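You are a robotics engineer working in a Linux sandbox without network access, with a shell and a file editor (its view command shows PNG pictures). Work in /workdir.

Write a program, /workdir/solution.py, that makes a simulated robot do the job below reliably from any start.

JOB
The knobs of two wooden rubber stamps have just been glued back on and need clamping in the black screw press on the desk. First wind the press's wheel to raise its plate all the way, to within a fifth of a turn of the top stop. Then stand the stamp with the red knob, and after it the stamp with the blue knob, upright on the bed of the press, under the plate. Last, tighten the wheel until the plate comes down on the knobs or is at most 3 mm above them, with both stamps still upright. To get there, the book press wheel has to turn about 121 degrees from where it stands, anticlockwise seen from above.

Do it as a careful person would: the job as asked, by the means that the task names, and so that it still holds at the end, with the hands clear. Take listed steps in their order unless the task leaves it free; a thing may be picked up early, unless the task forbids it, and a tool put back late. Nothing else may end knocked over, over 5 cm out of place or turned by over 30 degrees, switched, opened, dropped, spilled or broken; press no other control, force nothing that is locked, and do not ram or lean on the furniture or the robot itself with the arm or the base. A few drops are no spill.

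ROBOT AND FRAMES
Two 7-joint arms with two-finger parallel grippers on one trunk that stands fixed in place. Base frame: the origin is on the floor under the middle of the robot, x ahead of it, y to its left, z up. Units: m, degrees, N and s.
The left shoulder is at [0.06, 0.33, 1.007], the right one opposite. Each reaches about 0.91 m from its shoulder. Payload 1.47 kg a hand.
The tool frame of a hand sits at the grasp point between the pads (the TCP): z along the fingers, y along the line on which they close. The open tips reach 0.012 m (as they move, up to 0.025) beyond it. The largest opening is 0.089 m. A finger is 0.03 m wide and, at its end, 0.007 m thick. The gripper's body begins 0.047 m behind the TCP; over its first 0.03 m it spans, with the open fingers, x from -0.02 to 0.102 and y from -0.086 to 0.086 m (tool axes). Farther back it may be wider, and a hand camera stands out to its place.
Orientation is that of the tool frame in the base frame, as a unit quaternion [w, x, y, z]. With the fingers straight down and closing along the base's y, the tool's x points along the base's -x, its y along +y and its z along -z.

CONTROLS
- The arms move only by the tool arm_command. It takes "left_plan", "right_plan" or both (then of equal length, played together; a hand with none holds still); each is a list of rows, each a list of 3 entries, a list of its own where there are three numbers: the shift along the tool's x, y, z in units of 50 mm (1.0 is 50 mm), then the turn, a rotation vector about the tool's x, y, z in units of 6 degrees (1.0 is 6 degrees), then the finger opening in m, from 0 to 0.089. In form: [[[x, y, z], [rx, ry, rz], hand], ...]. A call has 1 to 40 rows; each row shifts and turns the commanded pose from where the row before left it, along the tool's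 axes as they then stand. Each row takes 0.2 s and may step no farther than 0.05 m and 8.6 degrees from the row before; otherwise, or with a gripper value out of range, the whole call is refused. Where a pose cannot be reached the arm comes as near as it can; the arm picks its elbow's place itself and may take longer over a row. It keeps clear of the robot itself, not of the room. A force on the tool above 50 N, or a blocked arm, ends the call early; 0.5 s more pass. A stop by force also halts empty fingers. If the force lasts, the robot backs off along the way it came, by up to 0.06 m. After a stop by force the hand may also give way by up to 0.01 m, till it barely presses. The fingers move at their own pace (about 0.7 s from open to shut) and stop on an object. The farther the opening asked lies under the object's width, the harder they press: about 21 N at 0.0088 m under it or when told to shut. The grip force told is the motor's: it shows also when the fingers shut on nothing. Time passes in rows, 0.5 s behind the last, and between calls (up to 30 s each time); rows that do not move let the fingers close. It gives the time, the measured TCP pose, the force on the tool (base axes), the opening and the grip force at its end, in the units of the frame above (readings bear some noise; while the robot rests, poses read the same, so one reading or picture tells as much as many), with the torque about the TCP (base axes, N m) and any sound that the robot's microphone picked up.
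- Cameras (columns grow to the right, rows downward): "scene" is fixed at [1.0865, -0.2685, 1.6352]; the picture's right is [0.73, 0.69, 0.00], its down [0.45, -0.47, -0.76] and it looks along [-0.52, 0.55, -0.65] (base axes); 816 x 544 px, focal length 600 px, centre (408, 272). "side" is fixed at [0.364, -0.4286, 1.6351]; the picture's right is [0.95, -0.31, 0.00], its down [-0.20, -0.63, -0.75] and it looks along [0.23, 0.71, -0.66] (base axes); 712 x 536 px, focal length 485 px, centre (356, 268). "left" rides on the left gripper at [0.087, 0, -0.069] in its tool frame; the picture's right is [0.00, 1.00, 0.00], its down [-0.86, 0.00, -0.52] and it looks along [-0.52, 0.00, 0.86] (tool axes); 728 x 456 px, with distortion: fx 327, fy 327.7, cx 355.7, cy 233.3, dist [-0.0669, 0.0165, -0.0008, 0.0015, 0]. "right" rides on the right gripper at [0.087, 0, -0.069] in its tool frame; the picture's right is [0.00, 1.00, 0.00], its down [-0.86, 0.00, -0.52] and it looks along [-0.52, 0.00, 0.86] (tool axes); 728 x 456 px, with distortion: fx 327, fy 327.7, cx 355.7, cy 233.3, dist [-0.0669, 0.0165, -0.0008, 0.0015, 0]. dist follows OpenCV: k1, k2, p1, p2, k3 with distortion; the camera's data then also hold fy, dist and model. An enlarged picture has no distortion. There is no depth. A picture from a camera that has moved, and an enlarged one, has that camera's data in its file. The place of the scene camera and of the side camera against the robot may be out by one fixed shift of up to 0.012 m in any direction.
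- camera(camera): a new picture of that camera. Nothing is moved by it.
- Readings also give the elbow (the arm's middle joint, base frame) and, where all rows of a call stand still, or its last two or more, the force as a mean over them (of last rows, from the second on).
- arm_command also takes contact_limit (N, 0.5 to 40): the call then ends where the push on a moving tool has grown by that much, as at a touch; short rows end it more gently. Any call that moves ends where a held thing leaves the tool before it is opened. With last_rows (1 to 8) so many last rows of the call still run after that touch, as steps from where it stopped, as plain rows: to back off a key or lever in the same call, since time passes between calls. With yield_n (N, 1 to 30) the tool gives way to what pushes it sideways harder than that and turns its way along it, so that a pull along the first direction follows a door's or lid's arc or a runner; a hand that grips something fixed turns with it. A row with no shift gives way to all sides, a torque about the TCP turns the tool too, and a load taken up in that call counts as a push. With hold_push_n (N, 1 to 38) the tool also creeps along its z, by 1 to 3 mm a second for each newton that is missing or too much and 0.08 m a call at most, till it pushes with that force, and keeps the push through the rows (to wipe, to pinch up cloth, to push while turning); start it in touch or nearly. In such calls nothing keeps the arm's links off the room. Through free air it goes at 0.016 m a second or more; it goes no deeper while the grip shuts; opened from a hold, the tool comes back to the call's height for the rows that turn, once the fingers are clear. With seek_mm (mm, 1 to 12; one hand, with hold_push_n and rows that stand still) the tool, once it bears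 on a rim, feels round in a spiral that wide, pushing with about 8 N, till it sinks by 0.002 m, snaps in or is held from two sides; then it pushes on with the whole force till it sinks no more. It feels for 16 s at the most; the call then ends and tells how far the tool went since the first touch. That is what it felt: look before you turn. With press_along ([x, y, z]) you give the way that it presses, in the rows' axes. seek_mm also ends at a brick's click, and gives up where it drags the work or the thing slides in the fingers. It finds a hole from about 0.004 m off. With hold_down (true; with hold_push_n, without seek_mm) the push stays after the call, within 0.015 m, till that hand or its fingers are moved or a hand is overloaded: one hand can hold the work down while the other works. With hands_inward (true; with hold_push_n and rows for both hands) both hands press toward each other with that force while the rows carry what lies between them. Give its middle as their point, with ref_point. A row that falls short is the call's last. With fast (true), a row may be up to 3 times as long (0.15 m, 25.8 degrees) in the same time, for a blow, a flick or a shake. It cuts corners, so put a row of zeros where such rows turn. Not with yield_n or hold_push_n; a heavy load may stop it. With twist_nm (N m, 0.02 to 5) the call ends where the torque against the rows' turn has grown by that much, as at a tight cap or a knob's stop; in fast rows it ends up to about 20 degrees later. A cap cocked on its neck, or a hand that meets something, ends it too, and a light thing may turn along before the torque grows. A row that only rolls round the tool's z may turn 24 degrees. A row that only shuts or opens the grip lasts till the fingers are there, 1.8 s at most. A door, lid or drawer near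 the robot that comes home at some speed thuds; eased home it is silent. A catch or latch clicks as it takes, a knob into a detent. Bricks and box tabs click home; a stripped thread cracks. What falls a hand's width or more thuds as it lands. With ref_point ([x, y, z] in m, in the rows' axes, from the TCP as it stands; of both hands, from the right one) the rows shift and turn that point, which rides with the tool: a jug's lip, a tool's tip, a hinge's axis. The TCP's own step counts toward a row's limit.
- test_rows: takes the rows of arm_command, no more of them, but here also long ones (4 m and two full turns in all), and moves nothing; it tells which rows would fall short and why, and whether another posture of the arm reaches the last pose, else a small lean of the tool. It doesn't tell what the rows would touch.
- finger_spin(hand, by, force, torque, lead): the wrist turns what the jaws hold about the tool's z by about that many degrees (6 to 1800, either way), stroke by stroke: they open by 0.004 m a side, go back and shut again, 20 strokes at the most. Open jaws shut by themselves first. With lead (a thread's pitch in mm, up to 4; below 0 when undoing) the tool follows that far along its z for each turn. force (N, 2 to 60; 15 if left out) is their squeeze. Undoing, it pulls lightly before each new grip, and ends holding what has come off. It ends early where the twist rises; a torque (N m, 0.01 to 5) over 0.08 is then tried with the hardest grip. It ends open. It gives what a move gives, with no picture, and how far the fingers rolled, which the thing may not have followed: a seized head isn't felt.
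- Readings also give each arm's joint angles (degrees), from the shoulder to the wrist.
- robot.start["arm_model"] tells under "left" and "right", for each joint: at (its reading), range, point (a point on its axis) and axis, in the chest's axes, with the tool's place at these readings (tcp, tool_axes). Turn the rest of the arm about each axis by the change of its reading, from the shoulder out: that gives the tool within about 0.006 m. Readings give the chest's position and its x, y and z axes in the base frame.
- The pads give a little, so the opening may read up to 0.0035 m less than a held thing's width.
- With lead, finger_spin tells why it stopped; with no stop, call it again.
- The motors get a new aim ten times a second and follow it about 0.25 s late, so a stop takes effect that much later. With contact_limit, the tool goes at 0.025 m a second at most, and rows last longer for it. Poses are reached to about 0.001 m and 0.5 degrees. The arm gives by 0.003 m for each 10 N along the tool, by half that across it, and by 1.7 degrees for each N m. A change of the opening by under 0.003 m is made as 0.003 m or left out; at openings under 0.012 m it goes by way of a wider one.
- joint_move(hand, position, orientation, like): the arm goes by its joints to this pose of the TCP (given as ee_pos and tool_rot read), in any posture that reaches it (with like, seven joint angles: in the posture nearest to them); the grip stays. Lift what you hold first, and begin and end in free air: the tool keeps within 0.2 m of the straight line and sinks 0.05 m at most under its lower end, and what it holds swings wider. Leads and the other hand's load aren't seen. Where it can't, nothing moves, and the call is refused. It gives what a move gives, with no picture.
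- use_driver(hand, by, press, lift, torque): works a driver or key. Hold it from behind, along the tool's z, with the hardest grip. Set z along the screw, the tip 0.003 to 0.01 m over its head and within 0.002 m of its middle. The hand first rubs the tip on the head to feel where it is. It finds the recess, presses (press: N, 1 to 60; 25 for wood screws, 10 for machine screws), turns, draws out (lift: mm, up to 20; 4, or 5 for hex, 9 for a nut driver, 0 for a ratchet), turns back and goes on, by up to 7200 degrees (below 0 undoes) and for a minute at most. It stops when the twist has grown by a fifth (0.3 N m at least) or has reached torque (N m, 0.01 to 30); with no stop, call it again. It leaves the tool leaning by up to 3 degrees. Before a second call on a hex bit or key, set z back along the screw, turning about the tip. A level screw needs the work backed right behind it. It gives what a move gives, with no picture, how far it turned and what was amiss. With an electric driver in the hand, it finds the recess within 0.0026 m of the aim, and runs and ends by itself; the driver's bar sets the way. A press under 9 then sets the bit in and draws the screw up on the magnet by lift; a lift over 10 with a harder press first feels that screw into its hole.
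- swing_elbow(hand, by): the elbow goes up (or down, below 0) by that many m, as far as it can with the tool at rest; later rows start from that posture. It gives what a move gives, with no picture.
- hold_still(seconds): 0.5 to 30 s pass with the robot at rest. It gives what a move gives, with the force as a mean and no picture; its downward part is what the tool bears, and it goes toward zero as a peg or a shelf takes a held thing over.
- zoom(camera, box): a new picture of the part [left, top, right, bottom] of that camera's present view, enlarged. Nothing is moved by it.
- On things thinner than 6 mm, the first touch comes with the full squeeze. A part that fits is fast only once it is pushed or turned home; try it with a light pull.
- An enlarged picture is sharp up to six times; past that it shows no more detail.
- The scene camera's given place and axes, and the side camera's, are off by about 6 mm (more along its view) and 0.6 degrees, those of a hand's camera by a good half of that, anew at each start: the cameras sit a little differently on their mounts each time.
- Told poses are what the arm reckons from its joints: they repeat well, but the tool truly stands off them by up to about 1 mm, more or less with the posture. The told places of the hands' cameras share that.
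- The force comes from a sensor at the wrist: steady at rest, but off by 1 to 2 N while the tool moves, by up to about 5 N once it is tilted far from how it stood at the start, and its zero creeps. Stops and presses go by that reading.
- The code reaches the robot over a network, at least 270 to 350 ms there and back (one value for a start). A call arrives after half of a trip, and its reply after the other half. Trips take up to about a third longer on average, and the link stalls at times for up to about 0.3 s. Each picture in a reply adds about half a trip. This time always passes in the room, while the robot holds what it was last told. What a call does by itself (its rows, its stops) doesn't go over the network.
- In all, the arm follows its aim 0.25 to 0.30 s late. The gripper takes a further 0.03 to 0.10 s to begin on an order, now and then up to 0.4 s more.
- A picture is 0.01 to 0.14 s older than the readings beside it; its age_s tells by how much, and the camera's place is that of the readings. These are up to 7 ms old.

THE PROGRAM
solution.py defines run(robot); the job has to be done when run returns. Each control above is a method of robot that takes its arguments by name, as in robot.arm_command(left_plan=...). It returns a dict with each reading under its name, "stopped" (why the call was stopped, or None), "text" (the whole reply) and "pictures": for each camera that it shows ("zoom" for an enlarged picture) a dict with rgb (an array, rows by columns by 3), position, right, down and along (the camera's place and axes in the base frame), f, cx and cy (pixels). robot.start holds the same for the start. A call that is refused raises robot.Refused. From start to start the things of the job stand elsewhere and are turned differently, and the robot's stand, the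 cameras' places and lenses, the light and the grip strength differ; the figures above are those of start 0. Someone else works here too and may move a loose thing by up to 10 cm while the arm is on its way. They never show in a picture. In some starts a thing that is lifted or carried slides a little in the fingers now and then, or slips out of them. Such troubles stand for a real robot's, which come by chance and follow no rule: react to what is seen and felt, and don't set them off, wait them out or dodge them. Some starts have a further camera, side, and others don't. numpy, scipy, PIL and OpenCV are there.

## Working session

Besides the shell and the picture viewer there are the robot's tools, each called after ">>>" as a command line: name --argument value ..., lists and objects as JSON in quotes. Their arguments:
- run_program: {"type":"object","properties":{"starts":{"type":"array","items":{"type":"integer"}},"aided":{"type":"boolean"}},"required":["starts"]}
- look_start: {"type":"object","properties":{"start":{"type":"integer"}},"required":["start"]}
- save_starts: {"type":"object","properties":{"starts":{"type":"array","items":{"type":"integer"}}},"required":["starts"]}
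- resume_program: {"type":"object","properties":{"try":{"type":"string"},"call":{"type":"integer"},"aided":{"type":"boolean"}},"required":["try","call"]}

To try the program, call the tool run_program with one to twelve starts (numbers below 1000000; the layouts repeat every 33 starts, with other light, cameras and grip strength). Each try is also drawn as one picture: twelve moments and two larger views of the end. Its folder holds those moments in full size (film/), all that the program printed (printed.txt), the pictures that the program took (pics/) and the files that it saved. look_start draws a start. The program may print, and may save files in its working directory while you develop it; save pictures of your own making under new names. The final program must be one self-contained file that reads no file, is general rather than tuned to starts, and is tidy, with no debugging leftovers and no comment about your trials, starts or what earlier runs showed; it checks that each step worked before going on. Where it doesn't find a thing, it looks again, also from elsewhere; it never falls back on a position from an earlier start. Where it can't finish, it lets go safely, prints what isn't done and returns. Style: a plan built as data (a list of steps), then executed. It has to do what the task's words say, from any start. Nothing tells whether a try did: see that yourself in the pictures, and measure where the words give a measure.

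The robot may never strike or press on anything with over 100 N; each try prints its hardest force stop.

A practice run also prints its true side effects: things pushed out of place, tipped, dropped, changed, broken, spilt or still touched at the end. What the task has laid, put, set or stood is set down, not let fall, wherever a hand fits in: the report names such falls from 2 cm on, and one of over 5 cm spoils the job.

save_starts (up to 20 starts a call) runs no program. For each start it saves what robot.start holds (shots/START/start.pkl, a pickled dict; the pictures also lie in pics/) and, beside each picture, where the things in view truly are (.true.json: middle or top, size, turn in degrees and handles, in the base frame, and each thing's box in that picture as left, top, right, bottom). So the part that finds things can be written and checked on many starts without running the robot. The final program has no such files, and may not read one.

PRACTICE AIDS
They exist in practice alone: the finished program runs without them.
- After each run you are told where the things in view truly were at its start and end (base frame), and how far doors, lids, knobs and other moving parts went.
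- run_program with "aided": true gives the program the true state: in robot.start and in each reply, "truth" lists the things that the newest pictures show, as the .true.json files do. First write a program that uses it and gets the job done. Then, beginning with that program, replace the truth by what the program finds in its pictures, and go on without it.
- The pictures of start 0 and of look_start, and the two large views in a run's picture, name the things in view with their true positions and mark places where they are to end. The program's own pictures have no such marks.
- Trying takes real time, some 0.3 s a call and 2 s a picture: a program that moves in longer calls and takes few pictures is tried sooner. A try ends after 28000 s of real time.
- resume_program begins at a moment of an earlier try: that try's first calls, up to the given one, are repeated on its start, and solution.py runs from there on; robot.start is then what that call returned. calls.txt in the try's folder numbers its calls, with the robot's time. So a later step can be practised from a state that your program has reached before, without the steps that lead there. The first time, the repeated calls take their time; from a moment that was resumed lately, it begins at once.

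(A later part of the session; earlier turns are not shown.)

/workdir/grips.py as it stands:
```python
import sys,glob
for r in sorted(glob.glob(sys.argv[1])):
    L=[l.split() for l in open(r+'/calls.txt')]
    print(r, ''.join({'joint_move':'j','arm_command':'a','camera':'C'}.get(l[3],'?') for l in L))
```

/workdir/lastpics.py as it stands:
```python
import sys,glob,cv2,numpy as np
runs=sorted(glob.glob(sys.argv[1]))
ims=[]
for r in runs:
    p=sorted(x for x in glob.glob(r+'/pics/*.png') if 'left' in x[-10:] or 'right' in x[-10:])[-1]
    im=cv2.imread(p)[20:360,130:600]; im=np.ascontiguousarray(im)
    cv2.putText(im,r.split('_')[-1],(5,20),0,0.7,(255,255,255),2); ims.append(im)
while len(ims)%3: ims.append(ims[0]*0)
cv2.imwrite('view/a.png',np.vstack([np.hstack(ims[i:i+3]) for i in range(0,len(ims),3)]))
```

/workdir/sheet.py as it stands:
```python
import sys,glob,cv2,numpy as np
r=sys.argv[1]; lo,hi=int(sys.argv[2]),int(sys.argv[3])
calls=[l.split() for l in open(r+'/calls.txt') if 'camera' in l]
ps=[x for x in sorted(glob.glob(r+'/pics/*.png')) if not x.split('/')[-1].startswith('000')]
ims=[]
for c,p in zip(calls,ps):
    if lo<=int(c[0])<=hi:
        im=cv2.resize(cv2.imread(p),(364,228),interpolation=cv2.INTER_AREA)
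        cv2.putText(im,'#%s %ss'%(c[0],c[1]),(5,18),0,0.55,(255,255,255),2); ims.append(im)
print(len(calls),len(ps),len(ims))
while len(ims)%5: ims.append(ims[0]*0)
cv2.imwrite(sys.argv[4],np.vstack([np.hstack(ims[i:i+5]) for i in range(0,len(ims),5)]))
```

>>> run_program --starts '[312,313,314,315,316,317,318,319,320,321,322,323]'

```text
start 312: the program ran to its end; ended at 358 s after 195 calls; force stops 0; side effects: none; picture: runs/034_start312/film.png
truly, at the start (base frame, m): book press wheel middle [0.786, 0.115, 1.046], turned to 140.5 degrees (shut 0.0, open 1425.0); sold stamp middle [0.593, -0.278, 0.8], turned 77.0 degrees; paid stamp middle [0.637, -0.181, 0.8], turned 52.0 degrees
truly, at the end (base frame, m): book press wheel middle [0.796, 0.108, 1.046], turned to 293.4 degrees (shut 0.0, open 1425.0); sold stamp middle [0.709, 0.179, 0.825], turned 91.0 degrees; book press bed top [0.79, 0.11, 0.786], turned -90.0 degrees; paid stamp middle [0.718, 0.051, 0.825], turned 40.0 degrees
truly, parts that move: book press wheel turns from 0 (shut) to 1425 (open) degrees: 140.5 at the start, -0 to 293.8 on the way, 293.4 at the end; book press platen slides from 0 (shut) to 99 (open) mm: 9.8 at the start, 0 to 20.4 on the way, 20.4 at the end; top low filing cabinet drawer slides from 0 (shut) to 465 (open) mm: 0 at the start, 0 to 0 on the way, 0 at the end; typewriter q key slides from 0 (shut) to 5 (open) mm: -0 at the start, -0 to -0 on the way, -0 at the end; typewriter a key slides from 0 (shut) to 5 (open) mm: -0 at the start, -0 to -0 on the way, -0 at the end; typewriter z key slides from 0 (shut) to 5 (open) mm: -0 at the start, -0 to -0 on the way, -0 at the end; typewriter w key slides from 0 (shut) to 5 (open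) mm: -0 at the start, -0 to -0 on the way, -0 at the end; typewriter s key slides from 0 (shut) to 5 (open) mm: -0 at the start, -0 to -0 on the way, -0 at the end
Done: both stamps stand under the plate, which is down on their knobs.

start 313: the program ran to its end; ended at 405 s after 228 calls; force stops 0; side effects: none; picture: runs/034_start313/film.png
truly, at the start (base frame, m): book press wheel middle [0.786, 0.315, 1.046], turned to 140.5 degrees (shut 0.0, open 1425.0); sold stamp middle [0.625, -0.075, 0.8], turned 35.0 degrees; paid stamp middle [0.548, 0.122, 0.8], turned 20.0 degrees
truly, at the end (base frame, m): book press wheel middle [0.796, 0.308, 1.046], turned to 293.4 degrees (shut 0.0, open 1425.0); sold stamp middle [0.716, 0.371, 0.825], turned 51.0 degrees; book press bed top [0.79, 0.31, 0.786], turned -90.0 degrees; paid stamp middle [0.711, 0.261, 0.825], turned 77.0 degrees
truly, parts that move: book press wheel turns from 0 (shut) to 1425 (open) degrees: 140.5 at the start, 0 to 293.6 on the way, 293.4 at the end; book press platen slides from 0 (shut) to 99 (open) mm: 9.8 at the start, 0 to 20.4 on the way, 20.4 at the end; top low filing cabinet drawer slides from 0 (shut) to 465 (open) mm: 0 at the start, 0 to 0 on the way, 0 at the end; typewriter q key slides from 0 (shut) to 5 (open) mm: -0 at the start, -0 to -0 on the way, -0 at the end; typewriter a key slides from 0 (shut) to 5 (open) mm: -0 at the start, -0 to -0 on the way, -0 at the end; typewriter z key slides from 0 (shut) to 5 (open) mm: -0 at the start, -0 to -0 on the way, -0 at the end; typewriter w key slides from 0 (shut) to 5 (open) mm: -0 at the start, -0 to -0 on the way, -0 at the end; typewriter s key slides from 0 (shut) to 5 (open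) mm: -0 at the start, -0 to -0 on the way, -0 at the end
Done: both stamps stand under the plate, which is down on their knobs.

start 314: the program ran to its end; ended at 421 s after 250 calls; force stops 0; side effects: none; picture: runs/034_start314/film.png
truly, at the start (base frame, m): book press wheel middle [0.786, 0.315, 1.046], turned to 140.5 degrees (shut 0.0, open 1425.0); sold stamp middle [0.552, -0.039, 0.8], turned -91.0 degrees; paid stamp middle [0.636, 0.005, 0.8], turned 9.0 degrees
truly, at the end (base frame, m): book press wheel middle [0.796, 0.307, 1.046], turned to 293.4 degrees (shut 0.0, open 1425.0); sold stamp middle [0.712, 0.374, 0.825], turned 8.0 degrees; book press bed top [0.79, 0.31, 0.786], turned -90.0 degrees; paid stamp middle [0.718, 0.255, 0.825], turned 22.0 degrees
truly, parts that move: book press wheel turns from 0 (shut) to 1425 (open) degrees: 140.5 at the start, -0 to 293.8 on the way, 293.4 at the end; book press platen slides from 0 (shut) to 99 (open) mm: 9.8 at the start, 0 to 20.4 on the way, 20.4 at the end; top low filing cabinet drawer slides from 0 (shut) to 465 (open) mm: 0 at the start, 0 to 0 on the way, 0 at the end; typewriter q key slides from 0 (shut) to 5 (open) mm: -0 at the start, -0 to -0 on the way, -0 at the end; typewriter a key slides from 0 (shut) to 5 (open) mm: -0 at the start, -0 to -0 on the way, -0 at the end; typewriter z key slides from 0 (shut) to 5 (open) mm: -0 at the start, -0 to -0 on the way, -0 at the end; typewriter w key slides from 0 (shut) to 5 (open) mm: -0 at the start, -0 to -0 on the way, -0 at the end; typewriter s key slides from 0 (shut) to 5 (open) mm: -0 at the start, -0 to -0 on the way, -0 at the end
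Done: both stamps stand under the plate, which is down on their knobs.

start 315: the program ran to its end; ended at 448 s after 247 calls; force stops 0; side effects: none; picture: runs/034_start315/film.png
truly, at the start (base frame, m): book press wheel middle [0.786, 0.315, 1.046], turned to 140.5 degrees (shut 0.0, open 1425.0); sold stamp middle [0.576, -0.039, 0.8], turned 122.0 degrees; paid stamp middle [0.636, -0.017, 0.8], turned 89.0 degrees
truly, at the end (base frame, m): book press wheel middle [0.796, 0.307, 1.046], turned to 293.4 degrees (shut 0.0, open 1425.0); sold stamp middle [0.716, 0.371, 0.825], turned -167.0 degrees; book press bed top [0.79, 0.31, 0.786], turned -90.0 degrees; paid stamp middle [0.707, 0.265, 0.825], turned 119.0 degrees
truly, parts that move: book press wheel turns from 0 (shut) to 1425 (open) degrees: 140.5 at the start, 0 to 293.7 on the way, 293.4 at the end; book press platen slides from 0 (shut) to 99 (open) mm: 9.8 at the start, 0 to 20.4 on the way, 20.4 at the end; top low filing cabinet drawer slides from 0 (shut) to 465 (open) mm: 0 at the start, 0 to 0 on the way, 0 at the end; typewriter q key slides from 0 (shut) to 5 (open) mm: -0 at the start, -0 to -0 on the way, -0 at the end; typewriter a key slides from 0 (shut) to 5 (open) mm: -0 at the start, -0 to -0 on the way, -0 at the end; typewriter z key slides from 0 (shut) to 5 (open) mm: -0 at the start, -0 to -0 on the way, -0 at the end; typewriter w key slides from 0 (shut) to 5 (open) mm: -0 at the start, -0 to -0 on the way, -0 at the end; typewriter s key slides from 0 (shut) to 5 (open) mm: -0 at the start, -0 to -0 on the way, -0 at the end
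Done: both stamps stand under the plate, which is down on their knobs.

start 316: the program ran to its end; ended at 382 s after 207 calls; force stops 0; side effects: none; picture: runs/034_start316/film.png
truly, at the start (base frame, m): book press wheel middle [0.786, 0.315, 1.046], turned to 140.5 degrees (shut 0.0, open 1425.0); sold stamp middle [0.533, -0.052, 0.8], turned -167.0 degrees; paid stamp middle [0.623, 0.145, 0.8], turned -143.0 degrees
truly, at the end (base frame, m): book press wheel middle [0.796, 0.308, 1.046], turned to 293.4 degrees (shut 0.0, open 1425.0); sold stamp middle [0.715, 0.372, 0.825], turned -83.0 degrees; book press bed top [0.79, 0.31, 0.786], turned -90.0 degrees; paid stamp middle [0.715, 0.246, 0.825], turned -151.0 degrees
truly, parts that move: book press wheel turns from 0 (shut) to 1425 (open) degrees: 140.5 at the start, 0 to 293.7 on the way, 293.4 at the end; book press platen slides from 0 (shut) to 99 (open) mm: 9.8 at the start, 0 to 20.4 on the way, 20.4 at the end; top low filing cabinet drawer slides from 0 (shut) to 465 (open) mm: 0 at the start, 0 to 0 on the way, 0 at the end; typewriter q key slides from 0 (shut) to 5 (open) mm: -0 at the start, -0 to -0 on the way, -0 at the end; typewriter a key slides from 0 (shut) to 5 (open) mm: -0 at the start, -0 to -0 on the way, -0 at the end; typewriter z key slides from 0 (shut) to 5 (open) mm: -0 at the start, -0 to -0 on the way, -0 at the end; typewriter w key slides from 0 (shut) to 5 (open) mm: -0 at the start, -0 to -0 on the way, -0 at the end; typewriter s key slides from 0 (shut) to 5 (open) mm: -0 at the start, -0 to -0 on the way, -0 at the end
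Done: both stamps stand under the plate, which is down on their knobs.

start 317: the program ran to its end; ended at 408 s after 232 calls; force stops 0; side effects: none; picture: runs/034_start317/film.png
truly, at the start (base frame, m): book press wheel middle [0.368, 0.814, 1.046], turned to 140.5 degrees (shut 0.0, open 1425.0); sold stamp middle [0.409, 0.496, 0.8], turned 162.0 degrees; paid stamp middle [0.311, 0.543, 0.8], turned -158.0 degrees
truly, at the end (base frame, m): book press wheel middle [0.381, 0.816, 1.046], turned to 293.4 degrees (shut 0.0, open 1425.0); sold stamp middle [0.273, 0.809, 0.825], turned -121.0 degrees; book press bed top [0.375, 0.813, 0.786], turned -45.0 degrees; paid stamp middle [0.352, 0.711, 0.825], turned -102.0 degrees
truly, parts that move: book press wheel turns from 0 (shut) to 1425 (open) degrees: 140.5 at the start, 0 to 293.8 on the way, 293.4 at the end; book press platen slides from 0 (shut) to 99 (open) mm: 9.8 at the start, 0 to 20.4 on the way, 20.4 at the end; top low filing cabinet drawer slides from 0 (shut) to 465 (open) mm: 0 at the start, 0 to 0 on the way, 0 at the end; typewriter q key slides from 0 (shut) to 5 (open) mm: -0 at the start, -0 to -0 on the way, -0 at the end; typewriter a key slides from 0 (shut) to 5 (open) mm: -0 at the start, -0 to -0 on the way, -0 at the end; typewriter w key slides from 0 (shut) to 5 (open) mm: -0 at the start, -0 to -0 on the way, -0 at the end; typewriter z key slides from 0 (shut) to 5 (open) mm: -0 at the start, -0 to -0 on the way, -0 at the end; typewriter s key slides from 0 (shut) to 5 (open) mm: -0 at the start, -0 to -0 on the way, -0 at the end
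Done: both stamps stand under the plate, which is down on their knobs.

start 318: the program ran to its end; ended at 413 s after 230 calls; force stops 0; side effects: none; picture: runs/034_start318/film.png
truly, at the start (base frame, m): book press wheel middle [0.786, 0.215, 1.046], turned to 140.5 degrees (shut 0.0, open 1425.0); sold stamp middle [0.56, -0.256, 0.8], turned -122.0 degrees; paid stamp middle [0.608, -0.137, 0.8], turned 121.0 degrees
truly, at the end (base frame, m): book press wheel middle [0.796, 0.207, 1.046], turned to 293.4 degrees (shut 0.0, open 1425.0); sold stamp middle [0.706, 0.284, 0.825], turned -79.0 degrees; book press bed top [0.79, 0.21, 0.786], turned -90.0 degrees; paid stamp middle [0.706, 0.167, 0.825], turned 138.0 degrees
truly, parts that move: book press wheel turns from 0 (shut) to 1425 (open) degrees: 140.5 at the start, -0 to 293.8 on the way, 293.4 at the end; book press platen slides from 0 (shut) to 99 (open) mm: 9.8 at the start, 0 to 20.4 on the way, 20.4 at the end; top low filing cabinet drawer slides from 0 (shut) to 465 (open) mm: 0 at the start, 0 to 0 on the way, 0 at the end; typewriter q key slides from 0 (shut) to 5 (open) mm: -0 at the start, -0 to -0 on the way, -0 at the end; typewriter a key slides from 0 (shut) to 5 (open) mm: -0 at the start, -0 to -0 on the way, -0 at the end; typewriter w key slides from 0 (shut) to 5 (open) mm: -0 at the start, -0 to -0 on the way, -0 at the end; typewriter z key slides from 0 (shut) to 5 (open) mm: -0 at the start, -0 to -0 on the way, -0 at the end; typewriter s key slides from 0 (shut) to 5 (open) mm: -0 at the start, -0 to -0 on the way, -0 at the end
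Done: both stamps stand under the plate, which is down on their knobs.

start 319: the program ran to its end; ended at 377 s after 212 calls; force stops 0; side effects: none; picture: runs/034_start319/film.png
truly, at the start (base frame, m): book press wheel middle [0.786, 0.215, 1.046], turned to 140.5 degrees (shut 0.0, open 1425.0); sold stamp middle [0.568, -0.184, 0.8], turned 125.0 degrees; paid stamp middle [0.616, -0.043, 0.8], turned 141.0 degrees
truly, at the end (base frame, m): book press wheel middle [0.796, 0.208, 1.046], turned to 293.4 degrees (shut 0.0, open 1425.0); sold stamp middle [0.709, 0.185, 0.825], turned 121.0 degrees; book press bed top [0.79, 0.21, 0.786], turned -90.0 degrees; paid stamp middle [0.718, 0.268, 0.825], turned 155.0 degrees
truly, parts that move: book press wheel turns from 0 (shut) to 1425 (open) degrees: 140.5 at the start, 0 to 293.6 on the way, 293.4 at the end; book press platen slides from 0 (shut) to 99 (open) mm: 9.8 at the start, 0 to 20.4 on the way, 20.4 at the end; top low filing cabinet drawer slides from 0 (shut) to 465 (open) mm: 0 at the start, 0 to 0 on the way, 0 at the end; typewriter q key slides from 0 (shut) to 5 (open) mm: -0 at the start, -0 to -0 on the way, -0 at the end; typewriter a key slides from 0 (shut) to 5 (open) mm: -0 at the start, -0 to -0 on the way, -0 at the end; typewriter z key slides from 0 (shut) to 5 (open) mm: -0 at the start, -0 to -0 on the way, -0 at the end; typewriter w key slides from 0 (shut) to 5 (open) mm: -0 at the start, -0 to -0 on the way, -0 at the end; typewriter s key slides from 0 (shut) to 5 (open) mm: -0 at the start, -0 to -0 on the way, -0 at the end
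Done: both stamps stand under the plate, which is down on their knobs.

start 320: the program ran to its end; ended at 442 s after 260 calls; force stops 0; side effects: none; picture: runs/034_start320/film.png
truly, at the start (base frame, m): book press wheel middle [0.368, 0.814, 1.046], turned to 140.5 degrees (shut 0.0, open 1425.0); sold stamp middle [0.581, 0.341, 0.8], turned -150.0 degrees; paid stamp middle [0.472, 0.401, 0.8], turned -18.0 degrees
truly, at the end (base frame, m): book press wheel middle [0.381, 0.816, 1.046], turned to 293.4 degrees (shut 0.0, open 1425.0); sold stamp middle [0.274, 0.81, 0.825], turned -33.0 degrees; book press bed top [0.375, 0.813, 0.786], turned -45.0 degrees; paid stamp middle [0.354, 0.713, 0.825], turned 38.0 degrees
truly, parts that move: book press wheel turns from 0 (shut) to 1425 (open) degrees: 140.5 at the start, 0 to 293.7 on the way, 293.4 at the end; book press platen slides from 0 (shut) to 99 (open) mm: 9.8 at the start, 0 to 20.4 on the way, 20.4 at the end; top low filing cabinet drawer slides from 0 (shut) to 465 (open) mm: 0 at the start, 0 to 0 on the way, 0 at the end; typewriter q key slides from 0 (shut) to 5 (open) mm: -0 at the start, -0 to -0 on the way, -0 at the end; typewriter a key slides from 0 (shut) to 5 (open) mm: -0 at the start, -0 to -0 on the way, -0 at the end; typewriter w key slides from 0 (shut) to 5 (open) mm: -0 at the start, -0 to -0 on the way, -0 at the end; typewriter z key slides from 0 (shut) to 5 (open) mm: -0 at the start, -0 to -0 on the way, -0 at the end; typewriter s key slides from 0 (shut) to 5 (open) mm: -0 at the start, -0 to -0 on the way, -0 at the end
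Done: both stamps stand under the plate, which is down on their knobs.

start 321: the program ran to its end; ended at 429 s after 245 calls; force stops 0; side effects: none; picture: runs/034_start321/film.png
truly, at the start (base frame, m): book press wheel middle [0.786, 0.365, 1.046], turned to 140.5 degrees (shut 0.0, open 1425.0); sold stamp middle [0.527, -0.125, 0.8], turned -109.0 degrees; paid stamp middle [0.606, -0.019, 0.8], turned 43.0 degrees
truly, at the end (base frame, m): book press wheel middle [0.796, 0.357, 1.046], turned to 293.4 degrees (shut 0.0, open 1425.0); sold stamp middle [0.711, 0.423, 0.825], turned -24.0 degrees; book press bed top [0.79, 0.36, 0.786], turned -90.0 degrees; paid stamp middle [0.711, 0.319, 0.825], turned 68.0 degrees
truly, parts that move: book press wheel turns from 0 (shut) to 1425 (open) degrees: 140.5 at the start, 0 to 293.6 on the way, 293.4 at the end; book press platen slides from 0 (shut) to 99 (open) mm: 9.8 at the start, 0 to 20.4 on the way, 20.4 at the end; top low filing cabinet drawer slides from 0 (shut) to 465 (open) mm: 0 at the start, 0 to 0 on the way, 0 at the end; typewriter q key slides from 0 (shut) to 5 (open) mm: -0 at the start, -0 to -0 on the way, -0 at the end; typewriter a key slides from 0 (shut) to 5 (open) mm: -0 at the start, -0 to -0 on the way, -0 at the end; typewriter z key slides from 0 (shut) to 5 (open) mm: -0 at the start, -0 to -0 on the way, -0 at the end; typewriter w key slides from 0 (shut) to 5 (open) mm: -0 at the start, -0 to -0 on the way, -0 at the end; typewriter s key slides from 0 (shut) to 5 (open) mm: -0 at the start, -0 to -0 on the way, -0 at the end
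Done: both stamps stand under the plate, which is down on their knobs.

start 322: the program ran to its end; ended at 428 s after 254 calls; force stops 0; side effects: none; picture: runs/034_start322/film.png
truly, at the start (base frame, m): book press wheel middle [0.786, 0.215, 1.046], turned to 140.5 degrees (shut 0.0, open 1425.0); sold stamp middle [0.633, -0.196, 0.8], turned 83.0 degrees; paid stamp middle [0.554, -0.084, 0.8], turned 161.0 degrees
truly, at the end (base frame, m): book press wheel middle [0.796, 0.207, 1.046], turned to 293.4 degrees (shut 0.0, open 1425.0); sold stamp middle [0.712, 0.25, 0.825], turned 81.0 degrees; book press bed top [0.79, 0.21, 0.786], turned -90.0 degrees; paid stamp middle [0.719, 0.146, 0.825], turned 157.0 degrees
truly, parts that move: book press wheel turns from 0 (shut) to 1425 (open) degrees: 140.5 at the start, -0 to 293.4 on the way, 293.4 at the end; book press platen slides from 0 (shut) to 99 (open) mm: 9.8 at the start, 0 to 20.4 on the way, 20.4 at the end; top low filing cabinet drawer slides from 0 (shut) to 465 (open) mm: 0 at the start, 0 to 0 on the way, 0 at the end; typewriter q key slides from 0 (shut) to 5 (open) mm: -0 at the start, -0 to -0 on the way, -0 at the end; typewriter a key slides from 0 (shut) to 5 (open) mm: -0 at the start, -0 to -0 on the way, -0 at the end; typewriter z key slides from 0 (shut) to 5 (open) mm: -0 at the start, -0 to -0 on the way, -0 at the end; typewriter w key slides from 0 (shut) to 5 (open) mm: -0 at the start, -0 to -0 on the way, -0 at the end; typewriter s key slides from 0 (shut) to 5 (open) mm: -0 at the start, -0 to -0 on the way, -0 at the end
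Done: both stamps stand under the plate, which is down on their knobs.

start 323: the program ran to its end; ended at 435 s after 239 calls; force stops 0; side effects: none; picture: runs/034_start323/film.png
truly, at the start (base frame, m): book press wheel middle [0.786, 0.315, 1.046], turned to 140.5 degrees (shut 0.0, open 1425.0); sold stamp middle [0.533, -0.107, 0.8], turned -59.0 degrees; paid stamp middle [0.626, -0.086, 0.8], turned 81.0 degrees
truly, at the end (base frame, m): book press wheel middle [0.796, 0.307, 1.046], turned to 293.0 degrees (shut 0.0, open 1425.0); sold stamp middle [0.711, 0.329, 0.825], turned 6.0 degrees; book press bed top [0.79, 0.31, 0.786], turned -90.0 degrees; paid stamp middle [0.711, 0.229, 0.825], turned 84.0 degrees
truly, parts that move: book press wheel turns from 0 (shut) to 1425 (open) degrees: 140.5 at the start, 0.1 to 293 on the way, 293 at the end; book press platen slides from 0 (shut) to 99 (open) mm: 9.8 at the start, 0 to 20.3 on the way, 20.3 at the end; top low filing cabinet drawer slides from 0 (shut) to 465 (open) mm: 0 at the start, 0 to 0 on the way, 0 at the end; typewriter q key slides from 0 (shut) to 5 (open) mm: -0 at the start, -0 to -0 on the way, -0 at the end; typewriter a key slides from 0 (shut) to 5 (open) mm: -0 at the start, -0 to -0 on the way, -0 at the end; typewriter w key slides from 0 (shut) to 5 (open) mm: -0 at the start, -0 to -0 on the way, -0 at the end; typewriter z key slides from 0 (shut) to 5 (open) mm: -0 at the start, -0 to -0 on the way, -0 at the end; typewriter s key slides from 0 (shut) to 5 (open) mm: -0 at the start, -0 to -0 on the way, -0 at the end
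Done: both stamps stand under the plate, which is down on their knobs.
```

```bash
cd /workdir && cmp final.py solution.py && cmp solution.py runs/034_start323/solution.py && echo same && python3 lastpics.py 'runs/034_*' && python3 grips.py 'runs/034_*' | sed -E 's/j+/_/g' && python3 kl2.py 'runs/034_*'
```

```text
same
runs/034_start312 _C_C_Caaa_CaaaaaaCaaaaCaaaaCaaaaCaaaaCaaaaCa_aC_C_CaCaaCaCaCaaaaCa_aCaCaaCaCaCaaaaCa_aC_CaaaaaaCaaaaCaaaaCaaaaCaaaaCaaaaCaaaaCaaaaCaaaaCa_aC_
runs/034_start313 _C_C_Caaa_CaaaaaaCaaaaCaaaaCaaaaCaaaaCaaaaCa_aC_C_CaCaaCaCaCaaCa_aCaCaaCaCaCaaaaCa_aCaCaaCaCaCaaaaCa_aC_CaaaaaaCaaaaCaaaaCaaaaCaaaaCaaaaCaaaaCaaaaCaaaaCa_aC_
runs/034_start314 _C_C_Caaa_CaaaaaaCaaaaCaaaaCaaaaCaaaaCa_aC_C_CaCaaCaCaaa_aC_C_CaCaaCaCaCaaaaCa_aCaCaaCaCaCaaaaCa_aC_CaaaaaaCaaaaCaaaaCaaaaCaaaaCaaaaCaaaaCaaaaCaaaaCa_aC_
runs/034_start315 _C_C_Caaa_CaaaaaaCaaaaCaaaaCaaaaCaaaaCa_aC_C_CaCaaCaCaCaaCa_aCaCaaCaCaCaaaaCa_aCaCaaCaCaCaaaaCa_aC_CaaaaaaCaaaaCaaaaCaaaaCaaaaCaaaaCaaaaCa_aCaaaaaaCaaaaCa_aC_
runs/034_start316 _C_C_Caaa_CaaaaaaCaaaaCaaaaCaaaaCaaaaCa_aC_C_CaCaaCaCaCaaaaCa_aCaCaaCaCaCaaaaCa_aC_CaaaaaaCaaaaCaaaaCaaaaCaaaaCaaaaCaaaaCaaaaCaaaaCa_aC_
runs/034_start317 _C_C_Caaa_CaaaaaaCaaaaCaaaaCa_aCaaaaaaCaaaaCa_aC_C_CaCaaCaCaCaaaCa_aCaCaaCaCaCaaaaCa_aCaCaaCaCaCaaaaCa_aC_CaaaaaaCaaaaCaaaaCaaaaCaaaaCaaaaCaaaaCaaaaCaaaaCa_aC_
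runs/034_start318 _C_C_Caaa_CaaaaaaCaaaaCaaaaCaaaaCaaaaCaaaaCa_aC_C_CaCaaCaCaCaaaaCa_aCaCaaCaCaCaaaaCa_aC_CaaaaaaCaaaaCa_aCaaaaaaCaaaaCaaaaCaaaaCaaaaCaaaaCaaaaCa_aC_
runs/034_start319 _C_C_Caaa_CaaaaaaCaaaaCa_aCaaaaaaCaaaaCaaaaCa_aC_C_CaCaaCaCaCaaaaCa_aCaCaaCaCaCaaaaCa_aC_CaaaaaaCaaaaCaaaaCa_aCaaaaaaCaaaaCaaaaCaaaaCaaaaCaaaaCa_aC_
runs/034_start320 _C_C_Caaa_CaaaaaaCaaaaCaaaaCa_aCaaaaaaCaaaaCaaaaCa_aC_C_CaCaaCaCaCaaaCa_aCaCaaCaCaCaaaaCa_aCaCaaCaCaCaaaaCa_aC_CaaaaaaCaaaaCaaaaCaaaaCaaaaCaaaaCaaaaCaaaaCaaaaCa_aC_
runs/034_start321 _C_C_Caaa_CaaaaaaCa_aCaaaaaaCaaaaCaaaaCaaaaCa_aC_C_CaCaaCaCaCaaaaCa_aCaCaaCaCaCaaaaCa_aC_CaaaaaaCaaaaCa_aCaaaaaaCaaaaCaaaaCaaaaCaaaaCaaaaCaaaaCa_aC_
runs/034_start322 _C_C_Caaa_CaaaaaaCa_aCaaaaaaCa_aCaaaaaaCaaaaCaaaaCaaaaCa_aC_C_CaCaaCaCaCaaaaCa_aCaCaaCaCaCaaaaCa_aC_CaaaaaaCaaaaCa_aCaaaaaaCa_aCaaaaaaCaaaaCaaaaCaaaaCaaaaCaaaaCaaaaCa_aC_
runs/034_start323 _C_C_Caaa_CaaaaaaCaaaaCa_aCaaaaaaCaaaaCaaaaCa_aC_C_CaCaaCaCaCaaaaCa_aCaCaaCaCaCaaCa_aCaCaaCaCaCaaaaCa_aC_CaaaaaaCaaaaCaaaaCaaaaCaaaaCaaaaCaaaaCaaaaCaaaaCa_aC_
runs/034_start312 90 red [87. 93. 95.]    5.9    2.9    1.5
runs/034_start312 111 blue [91. 93. 94.]    1.0    1.5    0.5
runs/034_start313 91 red [93. 97. 98.]  -26.4  -28.3  -28.3
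runs/034_start313 116 red [ 96.  99. 100.]    0.5    0.5    0.0
runs/034_start313 135 blue [92. 96. 97.]    2.0    1.0    0.5
runs/034_start314 88 red [94. 97. 97.]    0.0    0.0    0.0
runs/034_start314 121 red [94. 97. 97.]    0.5   -0.5    0.5
runs/034_start314 142 blue [94. 97. 98.]    1.0    1.0    0.0
runs/034_start315 92 red [94. 96. 97.]  -10.3   -9.8  -10.3
runs/034_start315 122 red [94. 97. 98.]    0.5    0.5    0.0
runs/034_start315 142 blue [92. 95. 96.]    0.5    0.5   -0.5
runs/034_start316 88 red [92. 95. 95.]   -0.1    0.0    0.5
runs/034_start316 119 blue [94. 97. 97.]    0.0    0.0    0.0
runs/034_start317 92 red [77. 81. 81.]   -1.0   -1.0    0.0
runs/034_start317 112 red [ 96.  99. 100.]    0.5    0.5    0.0
runs/034_start317 132 blue [ 96.  99. 100.]    0.5    1.0    0.0
runs/034_start318 91 red [94. 98. 98.]   -0.5   -0.5   -0.5
runs/034_start318 122 blue [ 95.  98. 100.]    1.0    1.0   -0.5
runs/034_start319 90 red [89. 93. 94.]    1.9    1.0    0.5
runs/034_start319 112 blue [93. 96. 97.]    0.5    1.0    0.0
runs/034_start320 112 red [76. 81. 83.]    3.4    1.0   -1.0
runs/034_start320 136 red [96. 99. 99.]    0.0    0.0    0.0
runs/034_start320 157 blue [ 96.  99. 100.]    1.0    1.0    0.0
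runs/034_start321 100 red [91. 94. 94.]    0.5    0.5    0.5
runs/034_start321 121 blue [93. 96. 97.]    1.0    1.0    0.5
runs/034_start322 107 red [94. 97. 98.]    0.6   -0.5   -0.5
runs/034_start322 129 blue [94. 97. 98.]    1.0    1.0    0.0
runs/034_start323 102 red [93. 96. 96.]    0.5    1.0    1.0
runs/034_start323 132 blue [94. 97. 98.]   -6.3   -6.8   -7.8
runs/034_start323 148 blue [94. 97. 97.]    0.0    0.0    0.0
```

View /workdir/view/a.png

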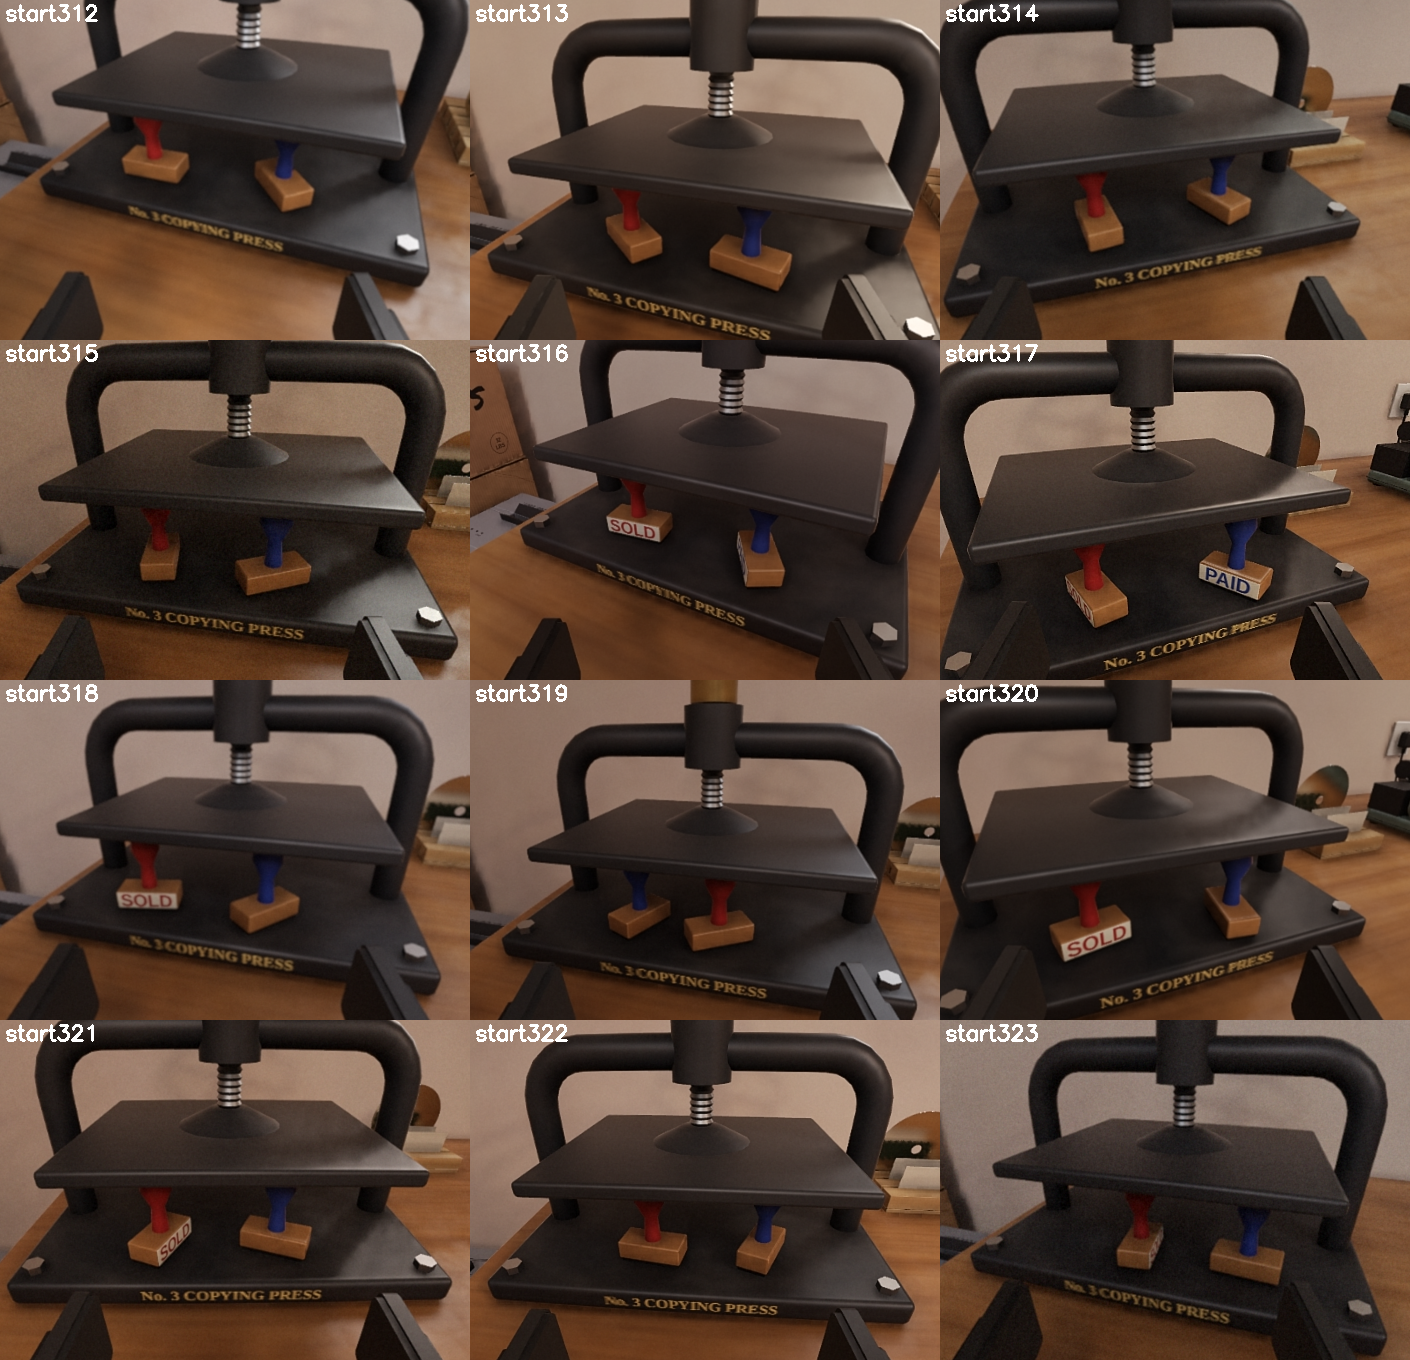

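```bash
cd /workdir && python3 sheet.py runs/034_start314 80 126 view/b.png; python3 sheet.py runs/034_start313 91 116 view/c1.png; python3 sheet.py runs/034_start315 92 122 view/c2.png; python3 sheet.py runs/034_start323 132 148 view/c3.png; python3 - <<'E'
import cv2,numpy as np
cv2.imwrite('view/c.png',np.vstack([cv2.imread('view/c%d.png'%i)[:228] for i in(1,2,3)]))
E
sed -n '86,100p' runs/034_start314/calls.txt
```

```text
41 41 11
42 42 7
42 42 7
42 42 7
86 145.2 s arm_command
87 146.6 s arm_command
88 146.9 s camera
89 148.3 s arm_command
90 148.6 s camera
91 154.4 s arm_command
92 156.5 s arm_command
93 157.8 s arm_command
94 159.4 s joint_move
95 160.7 s joint_move
96 162.2 s joint_move
97 163.5 s joint_move
98 164.9 s joint_move
99 166.3 s joint_move
100 167.6 s joint_move
```

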